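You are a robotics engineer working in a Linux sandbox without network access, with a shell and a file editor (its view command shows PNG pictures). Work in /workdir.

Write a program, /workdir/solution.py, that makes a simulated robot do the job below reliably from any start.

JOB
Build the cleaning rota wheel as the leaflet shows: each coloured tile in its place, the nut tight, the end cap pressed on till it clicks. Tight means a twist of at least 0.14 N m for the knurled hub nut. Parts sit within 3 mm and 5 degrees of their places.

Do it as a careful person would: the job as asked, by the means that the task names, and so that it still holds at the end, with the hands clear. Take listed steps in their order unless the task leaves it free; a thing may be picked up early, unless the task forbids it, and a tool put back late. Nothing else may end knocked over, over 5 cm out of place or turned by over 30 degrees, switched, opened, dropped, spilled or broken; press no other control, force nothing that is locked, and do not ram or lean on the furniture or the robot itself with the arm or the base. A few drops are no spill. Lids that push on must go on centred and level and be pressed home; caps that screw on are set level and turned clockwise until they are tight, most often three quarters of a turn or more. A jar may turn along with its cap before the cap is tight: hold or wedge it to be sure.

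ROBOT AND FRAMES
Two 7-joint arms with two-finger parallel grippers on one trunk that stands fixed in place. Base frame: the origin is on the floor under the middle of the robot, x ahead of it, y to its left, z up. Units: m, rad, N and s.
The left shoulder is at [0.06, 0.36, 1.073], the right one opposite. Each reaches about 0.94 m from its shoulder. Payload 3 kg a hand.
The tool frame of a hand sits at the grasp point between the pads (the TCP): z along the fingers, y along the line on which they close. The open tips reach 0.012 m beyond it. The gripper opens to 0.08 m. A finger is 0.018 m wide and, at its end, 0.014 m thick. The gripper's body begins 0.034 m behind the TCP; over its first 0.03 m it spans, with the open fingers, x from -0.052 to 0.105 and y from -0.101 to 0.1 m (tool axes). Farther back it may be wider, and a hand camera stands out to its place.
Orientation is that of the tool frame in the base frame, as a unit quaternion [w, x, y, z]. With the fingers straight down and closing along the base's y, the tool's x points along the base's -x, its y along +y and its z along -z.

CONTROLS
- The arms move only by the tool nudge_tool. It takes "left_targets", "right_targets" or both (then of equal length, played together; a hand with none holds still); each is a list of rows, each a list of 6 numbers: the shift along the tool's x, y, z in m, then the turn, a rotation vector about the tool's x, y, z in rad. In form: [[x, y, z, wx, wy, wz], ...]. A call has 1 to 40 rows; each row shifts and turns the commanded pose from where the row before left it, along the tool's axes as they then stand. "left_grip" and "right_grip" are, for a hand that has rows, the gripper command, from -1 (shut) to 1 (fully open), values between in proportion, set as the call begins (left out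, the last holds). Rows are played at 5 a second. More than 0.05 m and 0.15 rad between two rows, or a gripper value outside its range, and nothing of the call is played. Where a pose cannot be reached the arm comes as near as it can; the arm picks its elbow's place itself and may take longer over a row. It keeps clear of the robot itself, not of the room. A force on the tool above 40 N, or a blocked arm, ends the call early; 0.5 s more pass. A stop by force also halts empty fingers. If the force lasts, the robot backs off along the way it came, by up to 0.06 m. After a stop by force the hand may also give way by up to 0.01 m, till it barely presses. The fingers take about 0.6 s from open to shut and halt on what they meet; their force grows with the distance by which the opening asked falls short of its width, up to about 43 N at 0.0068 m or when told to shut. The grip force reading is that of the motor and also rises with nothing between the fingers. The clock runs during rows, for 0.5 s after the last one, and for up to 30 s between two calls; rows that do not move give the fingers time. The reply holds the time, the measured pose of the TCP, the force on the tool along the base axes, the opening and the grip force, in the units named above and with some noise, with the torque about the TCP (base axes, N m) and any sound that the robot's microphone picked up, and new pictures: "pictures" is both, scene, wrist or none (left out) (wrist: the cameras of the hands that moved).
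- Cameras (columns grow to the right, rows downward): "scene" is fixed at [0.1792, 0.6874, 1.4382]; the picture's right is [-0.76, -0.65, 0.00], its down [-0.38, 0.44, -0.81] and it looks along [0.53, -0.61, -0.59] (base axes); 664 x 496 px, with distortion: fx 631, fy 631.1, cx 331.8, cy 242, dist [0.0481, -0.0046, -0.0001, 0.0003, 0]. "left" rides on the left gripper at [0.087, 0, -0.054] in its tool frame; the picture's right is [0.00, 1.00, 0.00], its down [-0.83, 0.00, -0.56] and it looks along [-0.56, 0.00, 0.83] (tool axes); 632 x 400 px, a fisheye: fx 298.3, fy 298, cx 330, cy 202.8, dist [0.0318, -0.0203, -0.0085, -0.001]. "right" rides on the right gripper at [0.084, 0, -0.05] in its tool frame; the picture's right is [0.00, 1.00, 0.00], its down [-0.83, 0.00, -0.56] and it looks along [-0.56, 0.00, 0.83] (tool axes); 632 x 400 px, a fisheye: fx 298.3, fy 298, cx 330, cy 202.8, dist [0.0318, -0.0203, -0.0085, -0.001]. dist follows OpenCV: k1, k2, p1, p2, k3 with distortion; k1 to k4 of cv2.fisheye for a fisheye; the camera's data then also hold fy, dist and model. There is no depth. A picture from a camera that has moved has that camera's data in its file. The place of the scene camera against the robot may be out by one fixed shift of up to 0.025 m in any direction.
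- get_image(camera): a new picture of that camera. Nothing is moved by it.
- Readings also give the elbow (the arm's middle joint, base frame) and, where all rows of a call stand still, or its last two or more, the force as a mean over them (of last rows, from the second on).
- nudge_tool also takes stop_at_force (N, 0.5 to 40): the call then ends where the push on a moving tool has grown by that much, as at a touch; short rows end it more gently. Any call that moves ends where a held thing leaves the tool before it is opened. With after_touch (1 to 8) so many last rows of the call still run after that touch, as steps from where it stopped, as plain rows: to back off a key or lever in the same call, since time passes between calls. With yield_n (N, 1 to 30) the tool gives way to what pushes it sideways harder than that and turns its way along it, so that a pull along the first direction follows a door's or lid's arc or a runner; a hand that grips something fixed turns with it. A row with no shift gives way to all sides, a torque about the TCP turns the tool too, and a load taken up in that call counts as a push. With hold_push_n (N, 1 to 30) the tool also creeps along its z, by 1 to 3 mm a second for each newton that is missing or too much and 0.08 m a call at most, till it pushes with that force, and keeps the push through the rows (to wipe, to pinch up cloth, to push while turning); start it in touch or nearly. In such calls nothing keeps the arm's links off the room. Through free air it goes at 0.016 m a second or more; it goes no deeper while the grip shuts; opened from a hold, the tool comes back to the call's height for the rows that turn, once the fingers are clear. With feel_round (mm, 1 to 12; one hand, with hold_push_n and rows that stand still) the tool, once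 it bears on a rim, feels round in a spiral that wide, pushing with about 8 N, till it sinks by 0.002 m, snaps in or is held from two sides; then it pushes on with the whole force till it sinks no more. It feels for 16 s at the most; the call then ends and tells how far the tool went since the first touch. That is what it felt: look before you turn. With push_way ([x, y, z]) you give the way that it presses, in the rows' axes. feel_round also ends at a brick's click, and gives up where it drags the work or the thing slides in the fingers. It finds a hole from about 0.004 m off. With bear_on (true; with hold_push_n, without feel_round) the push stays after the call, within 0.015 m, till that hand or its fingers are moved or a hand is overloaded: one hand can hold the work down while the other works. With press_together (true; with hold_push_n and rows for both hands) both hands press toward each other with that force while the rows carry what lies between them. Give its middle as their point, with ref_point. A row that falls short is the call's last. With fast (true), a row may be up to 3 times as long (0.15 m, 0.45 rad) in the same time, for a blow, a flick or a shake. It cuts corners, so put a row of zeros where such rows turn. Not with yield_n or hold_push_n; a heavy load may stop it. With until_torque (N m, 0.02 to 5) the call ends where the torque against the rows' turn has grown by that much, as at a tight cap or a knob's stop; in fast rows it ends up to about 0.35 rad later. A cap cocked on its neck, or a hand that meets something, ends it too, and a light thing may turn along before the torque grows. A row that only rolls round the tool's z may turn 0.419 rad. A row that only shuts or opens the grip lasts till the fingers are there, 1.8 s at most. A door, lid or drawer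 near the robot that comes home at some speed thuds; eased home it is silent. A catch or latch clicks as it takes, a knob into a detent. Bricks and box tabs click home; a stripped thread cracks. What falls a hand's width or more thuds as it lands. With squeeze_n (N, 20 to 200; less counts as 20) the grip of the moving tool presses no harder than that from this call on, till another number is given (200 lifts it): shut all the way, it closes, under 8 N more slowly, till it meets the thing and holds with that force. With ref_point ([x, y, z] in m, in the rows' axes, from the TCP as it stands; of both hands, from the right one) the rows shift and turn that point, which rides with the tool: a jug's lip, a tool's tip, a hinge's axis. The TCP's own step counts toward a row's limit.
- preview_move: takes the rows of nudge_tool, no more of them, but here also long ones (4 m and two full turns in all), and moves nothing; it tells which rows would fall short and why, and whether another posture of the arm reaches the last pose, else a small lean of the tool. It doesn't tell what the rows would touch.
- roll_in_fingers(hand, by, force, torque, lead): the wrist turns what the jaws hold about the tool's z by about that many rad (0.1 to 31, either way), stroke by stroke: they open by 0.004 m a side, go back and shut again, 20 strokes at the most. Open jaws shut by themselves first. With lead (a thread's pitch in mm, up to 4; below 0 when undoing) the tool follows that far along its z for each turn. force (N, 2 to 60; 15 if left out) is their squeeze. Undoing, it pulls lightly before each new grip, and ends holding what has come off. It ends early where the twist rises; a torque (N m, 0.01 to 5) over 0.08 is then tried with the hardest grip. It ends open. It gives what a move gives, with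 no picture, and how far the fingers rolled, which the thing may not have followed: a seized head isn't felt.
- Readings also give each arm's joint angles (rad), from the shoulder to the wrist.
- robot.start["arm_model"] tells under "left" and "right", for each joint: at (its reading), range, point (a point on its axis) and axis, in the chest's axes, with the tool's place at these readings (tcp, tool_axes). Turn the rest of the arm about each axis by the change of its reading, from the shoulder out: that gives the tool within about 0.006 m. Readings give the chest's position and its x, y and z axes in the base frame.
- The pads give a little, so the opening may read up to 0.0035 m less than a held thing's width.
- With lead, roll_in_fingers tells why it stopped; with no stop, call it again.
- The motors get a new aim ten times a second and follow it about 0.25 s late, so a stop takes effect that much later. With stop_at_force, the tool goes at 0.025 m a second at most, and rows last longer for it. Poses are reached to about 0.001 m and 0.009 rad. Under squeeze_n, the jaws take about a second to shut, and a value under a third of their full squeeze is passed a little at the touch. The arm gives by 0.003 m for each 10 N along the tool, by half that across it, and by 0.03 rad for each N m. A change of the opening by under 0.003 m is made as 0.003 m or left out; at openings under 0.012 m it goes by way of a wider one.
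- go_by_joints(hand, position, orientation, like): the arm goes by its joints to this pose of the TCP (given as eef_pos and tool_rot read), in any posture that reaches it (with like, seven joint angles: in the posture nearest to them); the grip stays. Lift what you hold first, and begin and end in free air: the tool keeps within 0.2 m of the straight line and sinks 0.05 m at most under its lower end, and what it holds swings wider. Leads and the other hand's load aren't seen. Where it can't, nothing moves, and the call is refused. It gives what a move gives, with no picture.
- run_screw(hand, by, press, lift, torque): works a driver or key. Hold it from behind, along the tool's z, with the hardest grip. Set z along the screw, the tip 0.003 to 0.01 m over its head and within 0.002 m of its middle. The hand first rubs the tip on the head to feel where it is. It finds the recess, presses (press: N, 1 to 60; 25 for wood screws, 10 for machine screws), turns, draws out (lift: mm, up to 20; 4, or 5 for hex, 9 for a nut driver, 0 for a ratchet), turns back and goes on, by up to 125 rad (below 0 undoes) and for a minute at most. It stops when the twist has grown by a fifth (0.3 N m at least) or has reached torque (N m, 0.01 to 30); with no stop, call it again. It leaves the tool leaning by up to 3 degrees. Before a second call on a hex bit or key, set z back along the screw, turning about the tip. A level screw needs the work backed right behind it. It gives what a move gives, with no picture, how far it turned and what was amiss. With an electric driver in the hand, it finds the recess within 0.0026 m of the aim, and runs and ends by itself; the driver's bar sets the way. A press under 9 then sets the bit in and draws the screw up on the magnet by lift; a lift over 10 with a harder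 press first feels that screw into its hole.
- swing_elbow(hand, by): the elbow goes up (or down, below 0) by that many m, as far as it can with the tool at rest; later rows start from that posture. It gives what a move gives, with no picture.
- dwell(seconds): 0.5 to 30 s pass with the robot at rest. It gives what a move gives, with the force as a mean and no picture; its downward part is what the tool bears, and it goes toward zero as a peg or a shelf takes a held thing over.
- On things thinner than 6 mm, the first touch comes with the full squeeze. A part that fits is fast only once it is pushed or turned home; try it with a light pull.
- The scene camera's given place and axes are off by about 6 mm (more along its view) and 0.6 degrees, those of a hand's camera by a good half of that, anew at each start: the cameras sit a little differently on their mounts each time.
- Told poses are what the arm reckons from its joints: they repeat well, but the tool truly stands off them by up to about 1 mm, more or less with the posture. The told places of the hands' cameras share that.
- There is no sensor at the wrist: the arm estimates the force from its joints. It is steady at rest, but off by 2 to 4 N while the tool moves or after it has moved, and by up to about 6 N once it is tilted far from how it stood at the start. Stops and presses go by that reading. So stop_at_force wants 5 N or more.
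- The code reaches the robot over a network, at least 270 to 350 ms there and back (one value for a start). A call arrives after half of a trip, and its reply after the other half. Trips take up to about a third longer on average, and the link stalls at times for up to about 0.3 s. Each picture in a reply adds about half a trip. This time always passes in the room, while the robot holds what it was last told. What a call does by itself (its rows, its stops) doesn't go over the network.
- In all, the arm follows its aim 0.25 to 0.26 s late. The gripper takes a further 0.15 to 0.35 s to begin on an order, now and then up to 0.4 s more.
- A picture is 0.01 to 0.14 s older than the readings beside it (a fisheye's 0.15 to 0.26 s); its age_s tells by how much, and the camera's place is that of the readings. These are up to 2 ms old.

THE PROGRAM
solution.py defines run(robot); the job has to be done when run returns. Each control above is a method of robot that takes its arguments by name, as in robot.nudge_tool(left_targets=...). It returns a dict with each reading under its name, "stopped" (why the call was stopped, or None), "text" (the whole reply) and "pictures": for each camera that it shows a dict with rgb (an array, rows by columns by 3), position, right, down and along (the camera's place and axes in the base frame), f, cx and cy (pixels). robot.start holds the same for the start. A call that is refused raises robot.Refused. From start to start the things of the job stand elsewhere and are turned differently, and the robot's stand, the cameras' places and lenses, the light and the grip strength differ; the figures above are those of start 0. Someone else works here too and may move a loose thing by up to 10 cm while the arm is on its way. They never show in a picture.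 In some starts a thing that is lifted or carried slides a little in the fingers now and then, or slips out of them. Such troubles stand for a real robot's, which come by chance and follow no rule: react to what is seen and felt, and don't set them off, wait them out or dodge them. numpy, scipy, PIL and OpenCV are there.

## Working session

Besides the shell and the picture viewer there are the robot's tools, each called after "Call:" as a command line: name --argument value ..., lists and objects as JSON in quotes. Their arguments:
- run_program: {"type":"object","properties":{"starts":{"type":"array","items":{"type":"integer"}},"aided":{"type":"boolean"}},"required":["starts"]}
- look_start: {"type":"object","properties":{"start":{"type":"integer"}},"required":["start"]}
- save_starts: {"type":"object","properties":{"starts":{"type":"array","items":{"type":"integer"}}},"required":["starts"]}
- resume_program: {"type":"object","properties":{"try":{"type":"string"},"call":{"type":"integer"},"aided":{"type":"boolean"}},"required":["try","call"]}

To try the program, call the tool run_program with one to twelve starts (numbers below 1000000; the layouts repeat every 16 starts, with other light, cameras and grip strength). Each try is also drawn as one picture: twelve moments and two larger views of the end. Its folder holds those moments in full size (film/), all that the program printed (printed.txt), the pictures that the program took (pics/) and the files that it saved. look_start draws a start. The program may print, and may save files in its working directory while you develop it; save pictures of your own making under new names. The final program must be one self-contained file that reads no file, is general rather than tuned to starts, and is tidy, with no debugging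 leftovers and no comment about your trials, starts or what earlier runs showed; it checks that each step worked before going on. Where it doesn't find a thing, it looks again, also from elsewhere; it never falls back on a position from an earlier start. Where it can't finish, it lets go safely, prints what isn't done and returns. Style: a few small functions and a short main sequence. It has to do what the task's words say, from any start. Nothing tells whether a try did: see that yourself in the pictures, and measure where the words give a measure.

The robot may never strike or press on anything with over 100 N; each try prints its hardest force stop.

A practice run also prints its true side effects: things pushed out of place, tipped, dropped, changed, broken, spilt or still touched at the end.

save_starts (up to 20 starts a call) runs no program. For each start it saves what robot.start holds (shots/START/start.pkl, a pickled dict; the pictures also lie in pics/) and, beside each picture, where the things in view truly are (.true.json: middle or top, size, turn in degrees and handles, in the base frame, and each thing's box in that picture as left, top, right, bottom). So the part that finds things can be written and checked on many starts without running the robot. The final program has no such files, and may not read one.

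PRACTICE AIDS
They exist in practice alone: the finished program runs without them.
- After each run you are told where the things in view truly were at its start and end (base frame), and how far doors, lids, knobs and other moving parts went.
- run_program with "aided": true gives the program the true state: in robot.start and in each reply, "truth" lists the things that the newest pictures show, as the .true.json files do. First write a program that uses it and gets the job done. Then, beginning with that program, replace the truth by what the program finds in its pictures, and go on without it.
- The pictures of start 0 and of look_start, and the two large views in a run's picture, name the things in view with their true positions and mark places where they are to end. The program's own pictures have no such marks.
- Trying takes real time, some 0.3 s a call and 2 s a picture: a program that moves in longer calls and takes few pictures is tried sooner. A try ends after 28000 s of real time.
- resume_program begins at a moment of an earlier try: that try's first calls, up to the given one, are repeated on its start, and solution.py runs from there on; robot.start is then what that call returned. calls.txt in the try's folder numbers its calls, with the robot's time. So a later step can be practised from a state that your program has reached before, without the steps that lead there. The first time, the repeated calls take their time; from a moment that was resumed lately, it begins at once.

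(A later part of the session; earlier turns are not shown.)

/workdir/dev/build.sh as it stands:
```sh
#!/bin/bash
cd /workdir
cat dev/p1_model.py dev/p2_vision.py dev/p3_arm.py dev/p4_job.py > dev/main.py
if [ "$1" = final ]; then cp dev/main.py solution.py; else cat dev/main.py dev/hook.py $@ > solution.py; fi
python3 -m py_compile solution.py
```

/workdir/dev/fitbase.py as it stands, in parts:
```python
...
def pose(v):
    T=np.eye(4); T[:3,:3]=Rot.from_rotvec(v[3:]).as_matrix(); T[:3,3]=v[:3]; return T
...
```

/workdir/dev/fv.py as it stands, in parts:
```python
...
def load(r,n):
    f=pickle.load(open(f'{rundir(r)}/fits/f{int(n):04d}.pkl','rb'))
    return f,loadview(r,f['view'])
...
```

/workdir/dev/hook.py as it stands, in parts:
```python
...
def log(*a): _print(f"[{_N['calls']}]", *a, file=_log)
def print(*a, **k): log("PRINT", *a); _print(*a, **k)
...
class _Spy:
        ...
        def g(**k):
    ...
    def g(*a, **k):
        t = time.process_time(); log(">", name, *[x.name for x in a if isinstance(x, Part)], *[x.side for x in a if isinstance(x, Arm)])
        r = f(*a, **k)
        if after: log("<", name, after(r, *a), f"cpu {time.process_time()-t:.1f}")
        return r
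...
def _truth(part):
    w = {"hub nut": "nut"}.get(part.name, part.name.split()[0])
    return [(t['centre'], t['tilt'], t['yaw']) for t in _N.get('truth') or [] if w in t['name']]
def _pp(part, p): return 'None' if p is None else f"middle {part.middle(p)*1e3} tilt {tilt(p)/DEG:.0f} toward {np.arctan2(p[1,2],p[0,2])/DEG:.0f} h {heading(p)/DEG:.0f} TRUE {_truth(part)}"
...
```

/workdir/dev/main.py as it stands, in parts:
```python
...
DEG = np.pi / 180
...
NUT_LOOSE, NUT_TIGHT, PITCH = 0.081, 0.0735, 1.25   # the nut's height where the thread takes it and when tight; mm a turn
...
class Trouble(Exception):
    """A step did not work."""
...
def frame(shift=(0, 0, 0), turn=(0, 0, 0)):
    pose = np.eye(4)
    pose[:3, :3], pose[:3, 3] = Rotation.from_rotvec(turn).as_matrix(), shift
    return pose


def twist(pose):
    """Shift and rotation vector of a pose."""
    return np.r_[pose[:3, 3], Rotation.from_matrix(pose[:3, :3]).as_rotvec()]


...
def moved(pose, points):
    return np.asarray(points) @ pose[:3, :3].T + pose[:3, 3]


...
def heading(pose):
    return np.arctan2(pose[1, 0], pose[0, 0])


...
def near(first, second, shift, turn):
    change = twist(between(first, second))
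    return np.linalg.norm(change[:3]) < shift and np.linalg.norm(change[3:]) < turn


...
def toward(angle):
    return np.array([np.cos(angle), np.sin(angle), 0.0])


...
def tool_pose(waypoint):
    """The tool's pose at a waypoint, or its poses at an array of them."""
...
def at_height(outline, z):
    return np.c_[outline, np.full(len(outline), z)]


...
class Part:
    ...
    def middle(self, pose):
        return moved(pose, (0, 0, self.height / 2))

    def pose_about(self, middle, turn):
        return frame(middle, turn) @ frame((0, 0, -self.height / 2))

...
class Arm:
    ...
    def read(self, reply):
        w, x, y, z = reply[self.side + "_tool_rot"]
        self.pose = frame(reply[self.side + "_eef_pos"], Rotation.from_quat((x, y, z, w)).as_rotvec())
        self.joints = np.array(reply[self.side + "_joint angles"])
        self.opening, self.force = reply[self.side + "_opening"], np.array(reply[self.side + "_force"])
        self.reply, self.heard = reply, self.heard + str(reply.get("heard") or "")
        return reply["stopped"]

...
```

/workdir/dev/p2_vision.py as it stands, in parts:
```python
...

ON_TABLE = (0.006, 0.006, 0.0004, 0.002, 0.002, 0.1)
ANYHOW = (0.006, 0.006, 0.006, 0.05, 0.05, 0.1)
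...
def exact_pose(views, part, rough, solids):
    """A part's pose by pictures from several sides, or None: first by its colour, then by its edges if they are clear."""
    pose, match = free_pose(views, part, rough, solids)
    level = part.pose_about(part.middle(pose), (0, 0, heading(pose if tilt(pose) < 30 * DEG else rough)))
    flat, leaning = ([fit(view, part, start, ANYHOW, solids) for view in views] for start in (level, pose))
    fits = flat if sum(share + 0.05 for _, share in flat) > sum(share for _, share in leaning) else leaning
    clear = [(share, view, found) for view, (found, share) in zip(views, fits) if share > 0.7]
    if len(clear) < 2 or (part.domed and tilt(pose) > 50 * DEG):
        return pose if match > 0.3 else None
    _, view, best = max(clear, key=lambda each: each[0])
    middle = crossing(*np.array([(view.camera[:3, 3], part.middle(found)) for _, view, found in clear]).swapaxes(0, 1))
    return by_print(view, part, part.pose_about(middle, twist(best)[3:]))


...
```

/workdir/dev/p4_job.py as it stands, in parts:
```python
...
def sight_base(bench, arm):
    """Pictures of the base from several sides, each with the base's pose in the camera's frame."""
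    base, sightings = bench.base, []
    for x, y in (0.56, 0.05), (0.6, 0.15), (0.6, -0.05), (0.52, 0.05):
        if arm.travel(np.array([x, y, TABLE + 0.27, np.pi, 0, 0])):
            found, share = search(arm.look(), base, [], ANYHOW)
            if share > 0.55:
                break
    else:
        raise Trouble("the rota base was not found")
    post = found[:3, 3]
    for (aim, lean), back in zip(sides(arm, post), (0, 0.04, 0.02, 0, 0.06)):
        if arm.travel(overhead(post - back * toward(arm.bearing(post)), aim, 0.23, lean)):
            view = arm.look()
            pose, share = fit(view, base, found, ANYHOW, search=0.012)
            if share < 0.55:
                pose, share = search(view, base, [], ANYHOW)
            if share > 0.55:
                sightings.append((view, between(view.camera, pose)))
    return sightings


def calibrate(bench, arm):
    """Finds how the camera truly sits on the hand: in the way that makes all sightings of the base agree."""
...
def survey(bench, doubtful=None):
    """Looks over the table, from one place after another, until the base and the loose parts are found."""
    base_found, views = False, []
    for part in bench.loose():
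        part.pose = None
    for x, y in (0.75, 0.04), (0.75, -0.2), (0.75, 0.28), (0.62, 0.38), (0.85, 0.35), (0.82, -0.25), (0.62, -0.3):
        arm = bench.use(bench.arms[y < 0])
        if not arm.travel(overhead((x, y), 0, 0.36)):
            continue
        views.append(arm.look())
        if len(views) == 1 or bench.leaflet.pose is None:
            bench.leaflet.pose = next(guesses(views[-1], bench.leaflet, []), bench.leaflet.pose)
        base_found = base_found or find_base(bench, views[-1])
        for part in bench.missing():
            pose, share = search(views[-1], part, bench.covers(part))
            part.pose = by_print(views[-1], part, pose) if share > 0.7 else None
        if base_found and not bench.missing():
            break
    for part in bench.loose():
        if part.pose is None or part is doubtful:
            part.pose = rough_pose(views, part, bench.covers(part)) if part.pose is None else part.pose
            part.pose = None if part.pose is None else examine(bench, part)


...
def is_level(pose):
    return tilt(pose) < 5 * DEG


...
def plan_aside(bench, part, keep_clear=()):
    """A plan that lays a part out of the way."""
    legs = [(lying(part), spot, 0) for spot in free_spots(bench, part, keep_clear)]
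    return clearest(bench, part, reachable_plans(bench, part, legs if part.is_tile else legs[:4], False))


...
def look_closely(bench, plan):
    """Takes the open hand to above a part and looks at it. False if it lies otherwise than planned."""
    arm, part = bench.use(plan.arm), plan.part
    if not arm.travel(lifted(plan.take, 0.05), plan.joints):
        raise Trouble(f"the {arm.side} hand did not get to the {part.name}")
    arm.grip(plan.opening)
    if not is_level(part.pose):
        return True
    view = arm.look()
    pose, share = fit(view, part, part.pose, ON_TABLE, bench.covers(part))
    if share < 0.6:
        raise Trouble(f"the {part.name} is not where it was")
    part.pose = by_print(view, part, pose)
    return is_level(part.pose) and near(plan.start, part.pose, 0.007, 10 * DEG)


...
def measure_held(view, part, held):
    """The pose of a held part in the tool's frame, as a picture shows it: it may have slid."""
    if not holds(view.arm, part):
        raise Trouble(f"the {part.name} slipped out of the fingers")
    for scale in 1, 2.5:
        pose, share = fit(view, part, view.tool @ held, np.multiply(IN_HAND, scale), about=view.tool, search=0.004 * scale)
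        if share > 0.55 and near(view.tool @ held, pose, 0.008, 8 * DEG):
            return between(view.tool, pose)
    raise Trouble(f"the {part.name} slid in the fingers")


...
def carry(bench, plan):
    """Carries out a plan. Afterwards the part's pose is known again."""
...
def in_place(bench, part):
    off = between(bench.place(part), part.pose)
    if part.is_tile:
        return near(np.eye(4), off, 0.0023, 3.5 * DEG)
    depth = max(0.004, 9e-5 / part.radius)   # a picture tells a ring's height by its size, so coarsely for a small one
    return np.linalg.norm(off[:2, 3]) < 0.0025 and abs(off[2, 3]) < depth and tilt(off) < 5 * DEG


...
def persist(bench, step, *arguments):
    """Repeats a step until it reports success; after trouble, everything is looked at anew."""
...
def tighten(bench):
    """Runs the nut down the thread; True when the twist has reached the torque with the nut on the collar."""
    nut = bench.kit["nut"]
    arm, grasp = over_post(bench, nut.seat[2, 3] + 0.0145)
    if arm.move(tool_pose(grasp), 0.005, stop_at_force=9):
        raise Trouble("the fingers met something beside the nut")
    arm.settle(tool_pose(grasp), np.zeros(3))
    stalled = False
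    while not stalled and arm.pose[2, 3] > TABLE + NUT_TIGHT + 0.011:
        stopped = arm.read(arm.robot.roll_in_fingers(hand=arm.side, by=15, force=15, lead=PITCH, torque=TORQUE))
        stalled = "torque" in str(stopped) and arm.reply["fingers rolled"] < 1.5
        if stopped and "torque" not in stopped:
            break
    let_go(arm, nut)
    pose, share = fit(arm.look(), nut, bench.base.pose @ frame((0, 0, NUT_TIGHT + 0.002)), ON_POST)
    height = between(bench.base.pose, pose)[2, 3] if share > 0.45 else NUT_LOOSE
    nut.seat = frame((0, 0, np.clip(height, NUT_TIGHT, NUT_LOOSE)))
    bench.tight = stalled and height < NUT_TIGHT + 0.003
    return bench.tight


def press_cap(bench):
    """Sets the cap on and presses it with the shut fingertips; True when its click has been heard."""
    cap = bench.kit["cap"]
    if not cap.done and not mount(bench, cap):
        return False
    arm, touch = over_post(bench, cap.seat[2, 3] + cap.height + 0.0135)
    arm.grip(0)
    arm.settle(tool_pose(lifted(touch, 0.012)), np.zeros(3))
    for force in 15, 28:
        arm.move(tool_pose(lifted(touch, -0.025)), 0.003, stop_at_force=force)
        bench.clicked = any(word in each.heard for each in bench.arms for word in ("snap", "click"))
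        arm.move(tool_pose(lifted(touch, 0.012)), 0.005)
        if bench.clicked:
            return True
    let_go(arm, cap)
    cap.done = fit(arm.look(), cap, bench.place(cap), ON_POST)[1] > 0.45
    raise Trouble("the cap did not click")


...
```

```bash
cd /workdir; grep -n "fit#.*hub nut" runs/020_start12/log.txt | cut -c1-150 | tail -42; n=$(grep "^\[331\].*fit#" runs/020_start12/log.txt | sed 's/.*fit#\([0-9]*\).*/\1/' | head -1); m=$(grep "^\[36[0-1]\].*fit#" runs/020_start12/log.txt | sed 's/.*fit#\([0-9]*\).*/\1/' | head -1); python3 dev/fv.py 20:12 $n $m
```

```text
69:[46]   fit#31 hub nut share=0.50 at [ 756.65 -313.51  739.98] h=-0.0 tilt=0.0 change [ 0.65  4.49 -0.02] r[ 0. -0. -0.]
70:[46]   fit#32 hub nut share=0.30 at [ 811.28 -156.48  740.  ] h=0.0 tilt=0.0 change [1.28 1.52 0.  ] r[-0. -0.  0.]
71:[46]   fit#33 hub nut share=0.32 at [617.39 261.64 739.99] h=0.0 tilt=0.0 change [-2.61 -2.36 -0.01] r[0. 0. 0.]
77:[49]   fit#37 hub nut share=0.71 at [ 758.19 -324.24  739.98] h=0.0 tilt=0.0 change [ 0.19  1.76 -0.02] r[-0. -0.  0.]
78:[49]   fit#38 hub nut share=0.36 at [764.19 230.35 740.02] h=-0.0 tilt=0.0 change [2.19 2.35 0.02] r[ 0. -0. -0.]
79:[49]   fit#39 hub nut share=0.30 at [687.03 250.7  739.99] h=-0.0 tilt=0.0 change [ 1.03 -1.3  -0.01] r[ 0.  0. -0.]
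439:[296]   fit#100 hub nut share=0.81 at [ 758.55 -323.73  740.02] h=-0.0 tilt=0.0 change [0.36 0.51 0.04] r[-0. -0. -0.]
454:[306]   fit#102 hub nut share=0.75 at [ 708.76 -224.27  739.94] h=0.0 tilt=0.0 change [-1.24 -0.27 -0.06] r[ 0.01 -0.01  0.  ]
474:[326]   fit#104 hub nut share=0.85 at [ 712.18 -223.97  738.94] h=-0.0 tilt=1.5 change [-0.93  2.85  1.78] r[-1.24  0.77  0.  ]
475:[326]   fit#105 hub nut share=0.85 at [ 711.94 -224.8   738.52] h=-0.0 tilt=2.7 change [-1.17  2.02  1.35] r[ 1.06 -2.5   0.  ]
476:[326]   fit#106 hub nut share=0.88 at [ 711.77 -223.98  736.07] h=0.0 tilt=0.5 change [-1.34  2.84 -1.1 ] r[ 0.15 -0.5   0.  ]
477:[326]   fit#107 hub nut share=0.83 at [ 711.35 -223.61  736.89] h=0.0 tilt=0.5 change [-1.75  3.2  -0.27] r[-0.49  0.23  0.  ]
478:[326]   fit#108 hub nut share=0.96 at [ 711.18 -221.34  737.2 ] h=0.0 tilt=0.7 change [-1.92  5.48  0.04] r[-0.69  0.17  0.  ]
479:[326]   fit#109 hub nut share=0.46 at [ 711.53 -228.27  746.64] h=6.0 tilt=32.4 change [-1.01 -2.02  9.3 ] r[ 2.63 -2.65  0.05]
480:[326]   fit#110 hub nut share=0.58 at [ 716.17 -222.5   748.23] h=3.6 tilt=31.8 change [ 4.32  3.07 11.06] r[-1.81  2.61  0.01]
481:[326]   fit#111 hub nut share=0.62 at [ 716.32 -229.01  745.99] h=2.8 tilt=27.8 change [ 3.1  -2.09  6.66] r[1.49 4.85 0.  ]
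482:[326]   fit#112 hub nut share=0.69 at [ 716.08 -228.4   743.22] h=3.5 tilt=26.5 change [ 1.88 -0.5   4.63] r[4.85 3.28 0.  ]
483:[326]   fit#113 hub nut share=0.40 at [ 716.48 -227.79  741.08] h=3.6 tilt=27.9 change [1.48 0.9  2.9 ] r[3.21 2.87 0.02]
493:[331]   fit#114 hub nut share=0.60 at [ 711.25 -224.05  740.03] h=-0.0 tilt=0.7 change [-0.07 -0.28  0.03] r[-0.   -0.   -0.01]
500:[335]   fit#116 hub nut share=0.81 at [ 708.87 -224.39  739.93] h=0.0 tilt=0.0 change [-1.13 -0.39 -0.07] r[ 0.01 -0.    0.  ]
520:[355]   fit#118 hub nut share=0.85 at [ 711.9  -223.42  739.57] h=0.0 tilt=0.5 change [-1.42  3.07  1.57] r[-0.43  0.17 -0.  ]
521:[355]   fit#119 hub nut share=0.88 at [ 712.   -224.38  739.45] h=-0.0 tilt=3.5 change [-1.33  2.1   1.44] r[ 0.52 -3.47 -0.01]
522:[355]   fit#120 hub nut share=0.88 at [ 711.47 -223.63  737.39] h=0.0 tilt=0.3 change [-1.85  2.86 -0.61] r[-0.15  0.24  0.  ]
523:[355]   fit#121 hub nut share=0.77 at [ 711.86 -223.33  736.4 ] h=0.0 tilt=0.7 change [-1.46  3.16 -1.6 ] r[ 0.12 -0.67 -0.  ]
524:[355]   fit#122 hub nut share=0.96 at [ 711.63 -220.63  736.38] h=0.0 tilt=0.7 change [-1.69  5.85 -1.62] r[-0.57 -0.47  0.  ]
525:[355]   fit#123 hub nut share=0.44 at [ 712.   -228.31  746.31] h=6.2 tilt=32.9 change [-1.24 -1.9   8.06] r[ 3.7  -2.12 -0.03]
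526:[355]   fit#124 hub nut share=0.58 at [ 716.12 -223.81  747.28] h=3.4 tilt=32.8 change [3.29 2.18 9.02] r[-2.17  3.88 -0.01]
527:[355]   fit#125 hub nut share=0.58 at [ 716.62 -229.12  745.64] h=3.0 tilt=29.3 change [ 2.65 -1.99  5.37] r[1.3  5.24 0.01]
528:[355]   fit#126 hub nut share=0.58 at [ 716.17 -228.81  745.89] h=4.1 tilt=28.5 change [ 2.37 -1.84  5.88] r[4.56 2.87 0.04]
529:[355]   fit#127 hub nut share=0.46 at [ 717.82 -226.22  738.25] h=4.7 tilt=30.2 change [ 1.1   3.67 -0.11] r[3.81 1.27 0.01]
539:[360]   fit#128 hub nut share=0.81 at [ 711.44 -224.59  739.93] h=0.0 tilt=0.7 change [-0.05 -1.06 -0.08] r[-0. -0. -0.]
545:[365]   fit#129 hub nut share=0.85 at [668.21  48.08 853.42] h=-5.4 tilt=0.6 change [ 0.97  0.28 -0.21] r[ 0.2  -0.09 -0.01] held [-7.56  0.86 15.
555:[372]   fit#132 hub nut share=0.64 at [670.11  48.4  820.86] h=3.8 tilt=1.5 change [ 0.57 -0.97 -0.22] r[-0.07 -1.46  0.08]
574:[388]   fit#134 hub nut share=0.60 at [668.88  49.62 814.32] h=3.7 tilt=0.2 change [-0.27  0.2  -1.37] r[-0.12  0.01 -0.  ]
114 hub nut was 0.60 now 0.60 [ 711.25 -224.05  740.03] tilt 0.7
128 hub nut was 0.81 now 0.81 [ 711.44 -224.59  739.93] tilt 0.7
```

View /tmp/v.png

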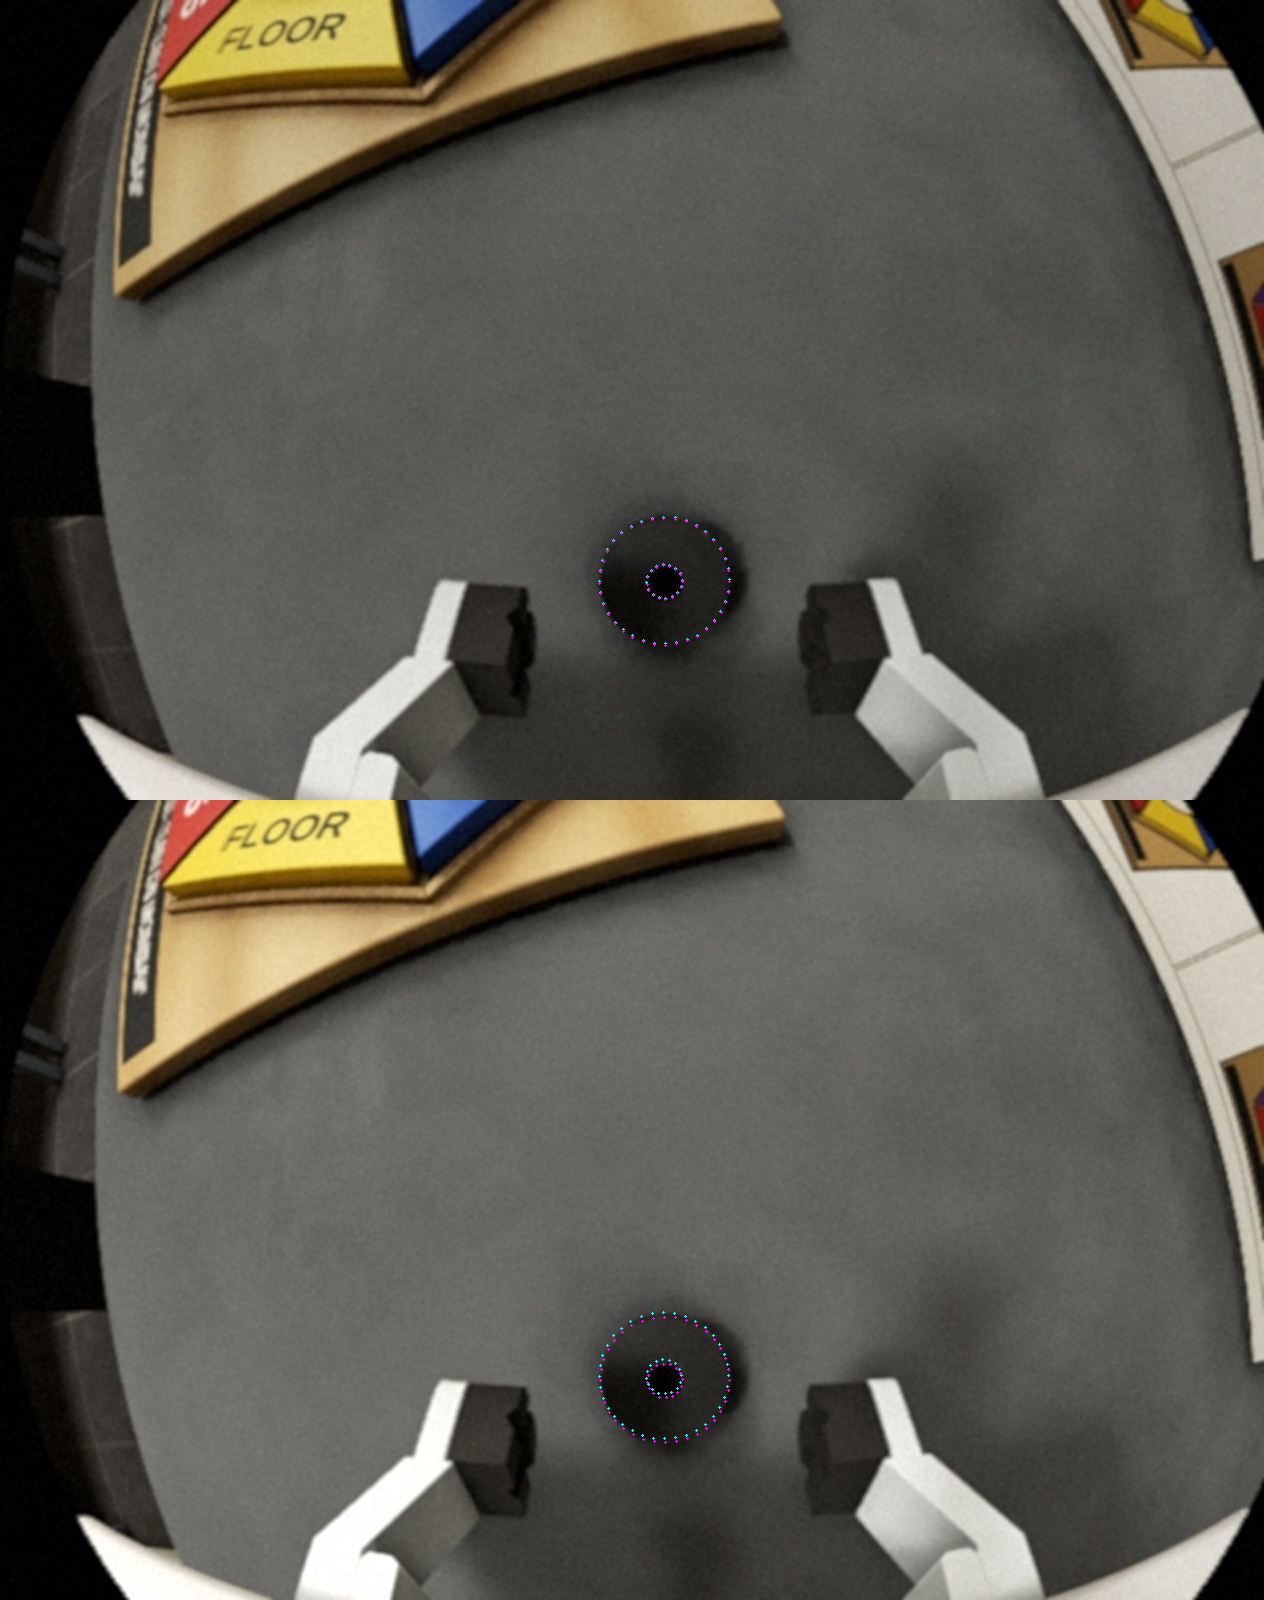

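```bash
cd /workdir; cat > dev/t_share.py <<'EOF'
import glob,pickle,sys,collections,numpy as np
S=collections.defaultdict(list)
for d in sum([glob.glob(f'/workdir/runs/{int(r):03d}_*') for r in sys.argv[1:]],[]):
    fs=[pickle.load(open(f,'rb')) for f in sorted(glob.glob(d+'/fits/f*.pkl'))]
    cnt=collections.Counter(f['view'] for f in fs)
    for f in fs:
        if cnt[f['view']]>3 or (cnt[f['view']]>1 and all(g['name']==f['name'] for g in fs if g['view']==f['view'])) : continue
        sp=tuple(np.round(f['spread'],4)); kind='held' if f['about'] is not None else 'table' if sp[2]==0.0004 else 'post' if sp[0]==0.0005 else 'any' if sp[2]==0.006 else 'base'
        S[(f['name'] if 'tile' not in f['name'] else 'tile',kind)].append(round(f['share'],2))
for k in sorted(S): print(k,len(S[k]),[float(x) for x in sorted(S[k])[:12]],'median',np.median(S[k]))
EOF
python3 dev/t_share.py 14 16 20
```

```text
('base', 'any') 118 [0.77, 0.78, 0.79, 0.79, 0.79, 0.79, 0.8, 0.8, 0.8, 0.8, 0.8, 0.81] median 0.93
('base', 'base') 391 [0.2, 0.52, 0.55, 0.66, 0.66, 0.68, 0.68, 0.69, 0.7, 0.72, 0.72, 0.72] median 0.93
('brass collar', 'any') 11 [1.0, 1.0, 1.0, 1.0, 1.0, 1.0, 1.0, 1.0, 1.0, 1.0, 1.0] median 1.0
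('brass collar', 'held') 13 [0.78, 0.79, 0.79, 0.82, 0.84, 0.84, 0.84, 0.87, 0.89, 0.89, 0.89, 0.95] median 0.84
('brass collar', 'table') 16 [0.23, 0.31, 0.48, 1.0, 1.0, 1.0, 1.0, 1.0, 1.0, 1.0, 1.0, 1.0] median 1.0
('end cap', 'any') 21 [0.75, 0.75, 0.78, 0.81, 0.83, 0.92, 0.92, 0.92, 0.92, 0.94, 0.94, 0.94] median 0.94
('end cap', 'held') 51 [0.45, 0.55, 0.6, 0.64, 0.7, 0.75, 0.75, 0.8, 0.81, 0.82, 0.82, 0.82] median 0.91
('end cap', 'table') 26 [0.06, 0.38, 0.52, 0.69, 0.72, 0.75, 0.75, 0.75, 0.81, 0.81, 0.86, 0.89] median 0.94
('hub nut', 'any') 10 [0.64, 0.72, 0.75, 0.78, 0.78, 0.81, 0.81, 0.81, 0.83, 0.83] median 0.795
('hub nut', 'held') 10 [0.56, 0.57, 0.65, 0.72, 0.72, 0.8, 0.84, 0.85, 0.85, 0.85] median 0.76
('hub nut', 'post') 11 [0.6, 0.62, 0.62, 0.65, 0.65, 0.67, 0.67, 0.67, 0.69, 0.69, 0.71] median 0.67
('hub nut', 'table') 20 [0.15, 0.19, 0.23, 0.23, 0.25, 0.6, 0.75, 0.77, 0.77, 0.79, 0.79, 0.79] median 0.79
('room number wheel', 'any') 11 [1.0, 1.0, 1.0, 1.0, 1.0, 1.0, 1.0, 1.0, 1.0, 1.0, 1.0] median 1.0
('room number wheel', 'held') 12 [0.86, 0.88, 0.92, 0.94, 0.95, 0.96, 0.97, 0.98, 0.98, 0.99, 0.99, 1.0] median 0.965
('room number wheel', 'table') 11 [1.0, 1.0, 1.0, 1.0, 1.0, 1.0, 1.0, 1.0, 1.0, 1.0, 1.0] median 1.0
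('spacer bush', 'any') 12 [0.32, 0.93, 0.97, 0.97, 0.97, 1.0, 1.0, 1.0, 1.0, 1.0, 1.0, 1.0] median 1.0
('spacer bush', 'held') 13 [0.9, 0.93, 0.93, 0.95, 0.95, 0.95, 0.95, 0.95, 0.95, 0.98, 0.98, 0.98] median 0.95
('spacer bush', 'table') 15 [0.08, 0.94, 0.98, 0.98, 0.98, 0.98, 0.98, 0.98, 1.0, 1.0, 1.0, 1.0] median 0.98
('tile', 'any') 72 [0.8, 0.81, 0.81, 0.83, 0.83, 0.84, 0.85, 0.85, 0.86, 0.86, 0.86, 0.86] median 0.9299999999999999
('tile', 'held') 79 [0.67, 0.69, 0.7, 0.73, 0.76, 0.78, 0.78, 0.78, 0.79, 0.8, 0.8, 0.8] median 0.88
('tile', 'table') 179 [0.03, 0.08, 0.13, 0.24, 0.24, 0.71, 0.74, 0.75, 0.75, 0.76, 0.77, 0.78] median 0.96
('week disc', 'any') 11 [0.97, 1.0, 1.0, 1.0, 1.0, 1.0, 1.0, 1.0, 1.0, 1.0, 1.0] median 1.0
('week disc', 'held') 11 [0.84, 0.95, 0.95, 0.95, 0.98, 0.98, 0.98, 0.98, 1.0, 1.0, 1.0] median 0.98
('week disc', 'table') 12 [1.0, 1.0, 1.0, 1.0, 1.0, 1.0, 1.0, 1.0, 1.0, 1.0, 1.0, 1.0] median 1.0
```

```bash
cd /workdir; grep -n "share" dev/p4_job.py | cut -c1-170; python3 - <<'EOF'
p='/workdir/dev/p2_vision.py'; s=open(p).read()
s=s.replace('''ON_TABLE = (0.006,''','''FOUND, CONFIRMED = 0.7, 0.42   # the share of edges that it takes to find a thing anew, and where it is expected
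ON_TABLE = (0.006,''')
s=s.replace("if share > 0.7]","if share > FOUND]")
open(p,'w').write(s)
p='/workdir/dev/p4_job.py'; s=open(p).read()
s=s.replace("if share > 0.7 else None","if share > FOUND else None")
s=s.replace('''    if share < 0.6:
        raise Trouble(f"the {part.name} is not where it was")''','''    if share < CONFIRMED:
        raise Trouble(f"the {part.name} is not where it was")''')
s=s.replace("if share > 0.55 and near(view.tool","if share > CONFIRMED and near(view.tool")
s=s.replace('''    if share < 0.55:
        raise Trouble(f"the {part.name} is not where it was put")''','''    if share < CONFIRMED:
        raise Trouble(f"the {part.name} is not where it was put")''')
s=s.replace("if share > 0.45 else NUT_LOOSE","if share > CONFIRMED else NUT_LOOSE").replace("ON_POST)[1] > 0.45","ON_POST)[1] > CONFIRMED")
s=s.replace('''        return near(np.eye(4), off, 0.0023, 3.5 * DEG)
''','''        proud = moved(off, at_height(part.outline, 0))[:, 2].max()
        return np.linalg.norm(off[:2, 3]) < 0.0023 and abs(heading(off)) < 3.5 * DEG and proud < 0.0042
''')
open(p,'w').write(s)
EOF
grep -h "fit#.*base share=0.[2-6]" runs/01[46]_*/log.txt runs/020_*/log.txt | cut -c1-150
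cat > /tmp/x.py <<'EOF'
def _flip(bench, part):
    log("=== FLIP", part.name); bench.handled = part
    zax = np.array([0, 0, 1.0])
    for n in range(4):
        if n == 0 or is_level(part.pose):
            part.pose = part.pose_about(part.middle(part.pose) + (0, 0, 0.002), toward(2.0) * 70 * DEG)
        elif part.pose[:3, 2] @ zax > 0:
            part.pose = part.pose_about(part.middle(part.pose), twist(part.pose @ frame(turn=(np.pi, 0, 0)))[3:])
        plan = plan_aside(bench, part)
        if plan is None: log("no flip plan"); return
        zax = (tool_pose(plan.put) @ np.linalg.inv(tool_pose(plan.take)))[:3, :3] @ (zax if is_level(frame(turn=np.cross((0,0,1), zax))) else -part.pose[:3, 2])
        try: carry(bench, plan)
        except Trouble as t: log(t)
        tr = _truth(part); log("flip step", n, tr, zax)
        survey(bench, part); log("after survey", _pp(part, part.pose))
        if tr and tr[0][1] > 170: return
        if tr and tr[0][1] < 10: zax = np.array([0, 0, 1.0])
def assemble(bench):
    for arm in bench.arms[::-1]: calibrate(bench, arm)
    survey(bench)
    bench.stand = bench.base.pose[:2, 3].copy()
    if bench.stand[0] < 0.71:
        _flip(bench, bench.kit['cap'])
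        persist(bench, _lay, bench.kit['cap']); log("=== LAID", _truth(bench.kit['cap']))
        return
    for part in list(bench.kit.values())[:-1]:
        if part.name == 'hub nut': _flip(bench, part)
        persist(bench, mount, part)
    persist(bench, tighten)
EOF
dev/build.sh dev/drop.py /tmp/x.py
```

```text
48:        return np.vstack([plate + np.r_[goal - self.base.pose[:2, 3], 0] * share for share in (0.4, 1)])
69:            found, share = search(arm.look(), base, [], ANYHOW)
70:            if share > 0.55:
78:            pose, share = fit(view, base, found, ANYHOW, search=0.012)
79:            if share < 0.55:
80:                pose, share = search(view, base, [], ANYHOW)
81:            if share > 0.55:
108:    pose, share = fit(view, bench.base, bench.base.pose, (0.002, 0.002, 0.001, 0.002, 0.002, 0.02),
110:    if share > 0.6:
112:    return share > 0.6
158:            pose, share = search(views[-1], part, bench.covers(part))
159:            part.pose = by_print(views[-1], part, pose) if share > 0.7 else None
354:    pose, share = fit(view, part, part.pose, ON_TABLE, bench.covers(part))
355:    if share < 0.6:
382:        pose, share = fit(view, part, view.tool @ held, np.multiply(IN_HAND, scale), about=view.tool, search=0.004 * scale)
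383:        if share > 0.55 and near(view.tool @ held, pose, 0.008, 8 * DEG):
471:    pose, share = fit(view, part, expected, ANYHOW if plan.seating else ON_TABLE, bench.covers(part))
472:    if share < 0.55:
611:    pose, share = fit(arm.look(), nut, bench.base.pose @ frame((0, 0, NUT_TIGHT + 0.002)), ON_POST)
612:    height = between(bench.base.pose, pose)[2, 3] if share > 0.45 else NUT_LOOSE
[3]   fit#2 base share=0.33 at [730.86  57.77 733.64] h=-6.1 tilt=0.1 change [ 5.64  2.37 -6.36] r[ 0.01 -0.12 -0.13]
[3]   fit#3 base share=0.27 at [683.64  63.47 735.74] h=-6.2 tilt=1.4 change [ 6.45  2.16 -4.26] r[-1.23 -0.77 -0.24]
[22]   fit#9 base share=0.23 at [720.47  59.24 735.57] h=-6.1 tilt=0.6 change [ 4.11  3.69 -4.43] r[-0.46  0.43 -0.08]
[22]   fit#10 base share=0.20 at [674.14  64.32 738.33] h=-6.2 tilt=1.5 change [ 2.88  2.64 -1.67] r[-1.02 -1.14 -0.18]
[3]   fit#2 base share=0.26 at [724.25  39.96 735.47] h=-5.6 tilt=0.2 change [ 5.02  2.5  -4.53] r[-0.17  0.17  0.42]
[3]   fit#3 base share=0.22 at [678.99  42.86 736.61] h=-5.8 tilt=1.8 change [ 4.77  2.37 -3.39] r[ 1.7  -0.73  0.17]
[22]   fit#9 base share=0.30 at [720.68  38.88 739.08] h=-6.1 tilt=0.7 change [ 4.56  1.37 -0.92] r[-0.67  0.03 -0.13]
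[22]   fit#10 base share=0.27 at [673.64  44.17 739.71] h=-6.1 tilt=1.1 change [ 2.3   3.43 -0.29] r[-1.05  0.   -0.13]
[198]   fit#84 base share=0.68 at [696.88  43.31 740.53] h=-5.7 tilt=0.4 change [ 0.1  -0.25 -0.01] r[ 0.01  0.   -0.02]
[229]   fit#92 base share=0.68 at [695.49  45.13 739.62] h=-5.7 tilt=0.2 change [-0.9   1.56 -0.9 ] r[ 0.05 -0.06  0.16]
[269]   fit#308 base share=0.64 at [695.52  44.84 739.5 ] h=-5.7 tilt=0.1 change [ 0.19 -0.12  0.02] r[ 0.06 -0.02  0.  ]
[309]   fit#547 base share=0.63 at [695.27  44.87 739.46] h=-5.8 tilt=0.1 change [-0.05 -0.22 -0.04] r[ 0.01 -0.02 -0.04]
[3]   fit#1 base share=0.31 at [780.13  49.57 739.56] h=4.7 tilt=0.2 change [ 1.4   2.44 -0.44] r[-0.18  0.16 -1.27]
[14]   fit#5 base share=0.28 at [765.53  47.35 746.18] h=4.3 tilt=3.0 change [ 9.31 -1.02  6.91] r[-2.6  -1.26 -0.4 ]
[14]   fit#6 base share=0.28 at [777.5   45.75 737.79] h=6.9 tilt=3.6 change [ 1.05 -4.38 -2.21] r[2.76 2.31 0.89]
[14]   fit#7 base share=0.21 at [778.37  28.17 736.23] h=5.0 tilt=0.6 change [-0.71 -0.76 -3.77] r[ 0.2   0.62 -0.96]
[18]   fit#9 base share=0.45 at [759.83  45.82 738.74] h=5.2 tilt=2.6 change [ 3.55 -2.04 -0.57] r[-2.31 -0.1   0.55]
[18]   fit#10 base share=0.26 at [774.35  38.46 739.37] h=4.5 tilt=1.2 change [-1.63  0.55 -0.63] r[ 0.03 -1.16  1.48]
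[22]   fit#12 base share=0.26 at [780.31  39.73 739.58] h=3.8 tilt=2.1 change [ 1.4   1.66 -0.42] r[2.07 0.22 0.77]
[22]   fit#14 base share=0.32 at [739.18  36.33 740.46] h=4.8 tilt=3.7 change [5.24 1.06 0.46] r[ 2.98 -2.11  1.89]
[3]   fit#1 base share=0.22 at [731.29  53.42 743.7 ] h=4.0 tilt=2.4 change [0.31 0.4  3.7 ] r[2.43 0.01 0.99]
[3]   fit#3 base share=0.26 at [687.9   52.33 744.18] h=4.3 tilt=1.6 change [2.02 2.23 4.18] r[ 0.06 -1.62  1.28]
[22]   fit#8 base share=0.22 at [731.18  49.89 742.81] h=4.1 tilt=3.6 change [ 0.17 -0.12  2.81] r[3.58 0.34 1.11]
[22]   fit#10 base share=0.24 at [688.65  48.62 742.41] h=4.3 tilt=1.2 change [2.73 1.48 2.41] r[ 1.05 -0.63  1.27]
[310]   fit#114 base share=0.69 at [671.52  50.22 740.78] h=4.4 tilt=0.1 change [-0.11  0.48  0.  ] r[ 0.03  0.01 -0.01]
[3]   fit#1 base share=0.28 at [798.76  47.16 741.1 ] h=-0.1 tilt=0.9 change [1.76 3.16 1.1 ] r[-0.16  0.9  -0.14]
[3]   fit#3 base share=0.21 at [799.41  62.91 739.96] h=0.9 tilt=1.7 change [ 2.41 -2.09 -0.04] r[1.58 0.73 0.88]
[22]   fit#8 base share=0.27 at [800.53  47.84 737.32] h=-0.1 tilt=0.4 change [ 3.53  0.84 -2.68] r[-0.16  0.38 -0.06]
[22]   fit#7 base share=0.32 at [745.53  41.99 733.75] h=7.5 tilt=0.4 change [ 5.62  0.11 -6.25] r[-0.1   0.39 -1.54]
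[22]   fit#8 base share=0.29 at [699.08  35.68 737.52] h=7.9 tilt=1.7 change [ 1.18  0.5  -2.48] r[ 1.35 -0.99 -1.1 ]
[195]   fit#86 base share=0.53 at [723.02  44.56 740.09] h=7.8 tilt=0.3 change [-0.27 -0.06 -0.59] r[-0.    0.02  0.02]
[231]   fit#112 base share=0.55 at [723.27  44.48 740.16] h=7.7 tilt=0.4 change [ 0.16  0.09 -0.12] r[-0.05 -0.02  0.01]
[22]   fit#6 base share=0.26 at [797.78  50.27 736.69] h=-8.3 tilt=0.3 change [ 3.69  0.85 -3.31] r[0.11 0.26 0.67]
[22]   fit#8 base share=0.28 at [750.54  57.5  740.65] h=-8.7 tilt=1.7 change [4.25 2.19 0.65] r[-1.3  -1.09  0.27]
[331]   fit#114 base share=0.20 at [753.66  51.55 739.18] h=-13.3 tilt=0.1 change [ 1.32 -0.56 -1.02] r[-0.01 -0.03 -0.23]
[3]   fit#2 base share=0.28 at [799.4   46.39 733.33] h=-11.1 tilt=1.1 change [ 4.96  3.21 -6.67] r[-1.12 -0.21 -2.12]
[3]   fit#3 base share=0.32 at [757.47  53.19 731.13] h=-10.2 tilt=3.5 change [11.3   1.98 -8.87] r[ 0.81 -3.37 -1.18]
[22]   fit#8 base share=0.23 at [799.89  48.49 739.83] h=-10.9 tilt=0.4 change [ 2.51  2.06 -0.17] r[0.36 0.04 1.07]
[22]   fit#10 base share=0.30 at [753.91  57.38 742.25] h=-11.4 tilt=1.2 change [1.67 1.66 2.25] r[-0.8  -0.96 -2.4 ]
[3]   fit#2 base share=0.28 at [761.05  44.56 734.56] h=-9.6 tilt=0.3 change [ 5.89  1.5  -5.44] r[ 0.14 -0.21 -0.59]
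[3]   fit#3 base share=0.29 at [714.9   52.43 738.11] h=-9.9 tilt=2.0 change [ 1.49  2.7  -1.89] r[-1.02 -1.72 -0.91]
[22]   fit#9 base share=0.26 at [764.17  43.62 731.74] h=-9.8 tilt=0.2 change [ 5.69  3.55 -8.26] r[-0.1  -0.12 -0.8 ]
[22]   fit#10 base share=0.25 at [717.47  52.54 736.21] h=-10.2 tilt=2.7 change [ 4.02  3.2  -3.79] r[-2.37 -1.36 -1.19]
[296]   fit#96 base share=0.68 at [672.26  52.24 740.66] h=-10.3 tilt=0.1 change [-0.03 -0.09 -0.06] r[ 0.02 -0.    0.02]
[3]   fit#1 base share=0.33 at [783.84  50.37 742.54] h=0.2 tilt=0.2 change [1.84 3.37 2.54] r[ 0.13 -0.17  0.19]
[3]   fit#2 base share=0.21 at [785.35  66.89 741.35] h=1.3 tilt=2.4 change [ 3.35 -1.11  1.35] r[ 2.25 -0.86  1.35]
[3]   fit#3 base share=0.26 at [786.94  27.42 738.86] h=0.2 tilt=0.7 change [ 4.94  1.42 -1.14] r[ 0.13 -0.72  0.21]
[5]   fit#4 base share=0.29 at [772.07  51.15 738.73] h=0.4 tilt=3.5 change [-6.93 -1.85 -1.27] r[0.26 3.47 0.39]
[5]   fit#5 base share=0.21 at [784.38  33.16 735.81] h=-1.0 tilt=3.3 change [ 5.38  1.16 -4.19] r[-3.03  1.19 -0.99]
[24]   fit#12 base share=0.33 at [786.99  46.43 731.11] h=-0.4 tilt=0.5 change [ 7.99  2.43 -8.89] r[-0.45  0.07 -0.36]
[24]   fit#13 base share=0.30 at [739.2   46.96 737.74] h=0.9 tilt=3.6 change [ 2.2   2.96 -2.26] r[ 2.34 -2.77  0.97]
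[306]   fit#101 base share=0.66 at [668.16  49.2  739.47] h=3.8 tilt=0.0 change [-0.    0.36 -0.69] r[-0.01  0.03  0.07]
[3]   fit#2 base share=0.26 at [725.51  62.67 731.7 ] h=0.5 tilt=0.1 change [ 6.51  3.67 -8.3 ] r[0.03 0.06 0.49]
[3]   fit#3 base share=0.26 at [679.97  61.42 738.98] h=-0.9 tilt=3.9 change [ 2.97  2.42 -1.02] r[-2.46 -2.99 -0.93]
[22]   fit#8 base share=0.29 at [717.7   68.3  737.01] h=0.6 tilt=1.1 change [-1.3   3.3  -2.99] r[-1.07  0.25  0.55]
[22]   fit#7 base share=0.27 at [724.3   64.01 734.73] h=2.3 tilt=0.8 change [ 5.4   1.73 -5.27] r[-0.55 -0.57 -0.75]
[22]   fit#8 base share=0.25 at [677.3   61.71 735.86] h=2.5 tilt=1.6 change [ 3.43  2.53 -4.14] r[ 0.58 -1.53 -0.45]
[3]   fit#2 base share=0.28 at [711.15  55.78 740.54] h=5.4 tilt=0.8 change [1.44 2.65 0.54] r[-0.58  0.56 -0.64]
[3]   fit#3 base share=0.25 at [665.19  49.89 742.34] h=5.7 tilt=2.0 change [3.47 2.54 2.34] r[ 1.98 -0.2  -0.31]
[22]   fit#9 base share=0.31 at [706.49  53.6  738.22] h=5.2 tilt=1.0 change [-3.43  0.96 -1.78] r[ 0.84  0.47 -0.79]
[22]   fit#10 base share=0.27 at [668.84  50.61 739.33] h=5.5 tilt=1.2 change [ 0.9   0.51 -0.67] r[ 0.94 -0.7  -0.51]
[209]   fit#84 base share=0.63 at [694.    53.32 739.8 ] h=5.0 tilt=0.3 change [-0.31 -0.02 -0.62] r[ 0.   -0.07  0.17]
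[320]   fit#122 base share=0.66 at [691.37  50.1  740.54] h=5.3 tilt=0.3 change [-0.64 -0.64  0.06] r[ 0.02  0.08 -0.07]
```

Call:
run_program --starts '[15,0]' --aided true

```text
start 15: the program ran to its end; ended at 1385 s after 544 calls; force stops 0; side effects: none; picture: runs/021_start15/film.png
truly, at the start (base frame, m): rota base middle [0.722, 0.051, 0.79], turned -97.0 degrees; red chore tile middle [0.76, 0.293, 0.748], turned -99.0 degrees; yellow chore tile middle [0.602, 0.299, 0.748], turned -107.0 degrees; blue chore tile middle [0.681, -0.208, 0.748], turned -96.0 degrees; orange chore tile middle [0.766, -0.196, 0.748], turned -96.0 degrees; green chore tile middle [0.681, 0.271, 0.748], turned -91.0 degrees; purple chore tile middle [0.601, -0.211, 0.748], turned -105.0 degrees; spacer bush middle [0.835, -0.183, 0.749], turned -97.0 degrees; room number wheel middle [0.937, 0.362, 0.749], turned -88.0 degrees; week disc middle [0.876, -0.258, 0.746], turned -54.0 degrees; brass collar middle [0.837, 0.261, 0.745], turned -90.0 degrees; knurled hub nut middle [0.76, -0.336, 0.748], turned -70.0 degrees; end cap middle [0.683, -0.345, 0.748], turned -113.0 degrees
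truly, at the end (base frame, m): rota base middle [0.659, 0.052, 0.79], turned -100.0 degrees; red chore tile middle [0.589, 0.063, 0.762], turned -100.0 degrees; yellow chore tile middle [0.618, -0.014, 0.762], turned -39.0 degrees; blue chore tile middle [0.699, -0.027, 0.762], turned 20.0 degrees; orange chore tile middle [0.751, 0.036, 0.762], turned 80.0 degrees; green chore tile middle [0.722, 0.113, 0.762], turned 140.0 degrees; purple chore tile middle [0.641, 0.127, 0.762], turned -160.0 degrees; room number wheel middle [0.671, 0.05, 0.781], turned -99.0 degrees; week disc middle [0.671, 0.049, 0.797], turned -98.0 degrees; brass collar middle [0.67, 0.05, 0.808], turned -94.0 degrees; knurled hub nut middle [0.67, 0.05, 0.822], turned -112.0 degrees; end cap middle [0.683, -0.345, 0.748], turned -113.0 degrees
the blue tile is not where it was; looking again
the base is not where it was; looking again

start 0: the program ran to its end; ended at 356 s after 151 calls; force stops 0; side effects: none; picture: runs/021_start0/film.png
truly, at the start (base frame, m): rota base middle [0.681, 0.038, 0.79], turned -91.0 degrees; red chore tile middle [0.756, 0.269, 0.748], turned -89.0 degrees; yellow chore tile middle [0.597, 0.328, 0.748], turned -118.0 degrees; blue chore tile middle [0.674, -0.193, 0.748], turned -90.0 degrees; orange chore tile middle [0.762, -0.176, 0.748], turned -90.0 degrees; green chore tile middle [0.687, 0.269, 0.748], turned -91.0 degrees; purple chore tile middle [0.593, -0.204, 0.748], turned -102.0 degrees; spacer bush middle [0.853, -0.138, 0.749], turned -113.0 degrees; room number wheel middle [0.884, 0.345, 0.749], turned -83.0 degrees; week disc middle [0.837, -0.287, 0.746], turned -86.0 degrees; brass collar middle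 [0.862, 0.217, 0.745], turned -108.0 degrees; knurled hub nut middle [0.839, -0.212, 0.748], turned -88.0 degrees; end cap middle [0.572, -0.318, 0.748], turned -55.0 degrees
truly, at the end (base frame, m): rota base middle [0.681, 0.038, 0.79], turned -91.0 degrees; red chore tile middle [0.756, 0.269, 0.748], turned -89.0 degrees; yellow chore tile middle [0.597, 0.328, 0.748], turned -118.0 degrees; blue chore tile middle [0.674, -0.193, 0.748], turned -90.0 degrees; orange chore tile middle [0.762, -0.176, 0.748], turned -90.0 degrees; green chore tile middle [0.687, 0.269, 0.748], turned -91.0 degrees; purple chore tile middle [0.593, -0.204, 0.748], turned -102.0 degrees; spacer bush middle [0.853, -0.138, 0.749], turned -113.0 degrees; room number wheel middle [0.884, 0.345, 0.749], turned -83.0 degrees; week disc middle [0.837, -0.287, 0.746], turned -86.0 degrees; brass collar middle [0.862, 0.217, 0.745], turned -108.0 degrees; knurled hub nut middle [0.839, -0.212, 0.748], turned -88.0 degrees; end cap middle [0.536, 0.218, 0.748], turned -43.0 degrees
the end cap is not to be seen; looking again
```

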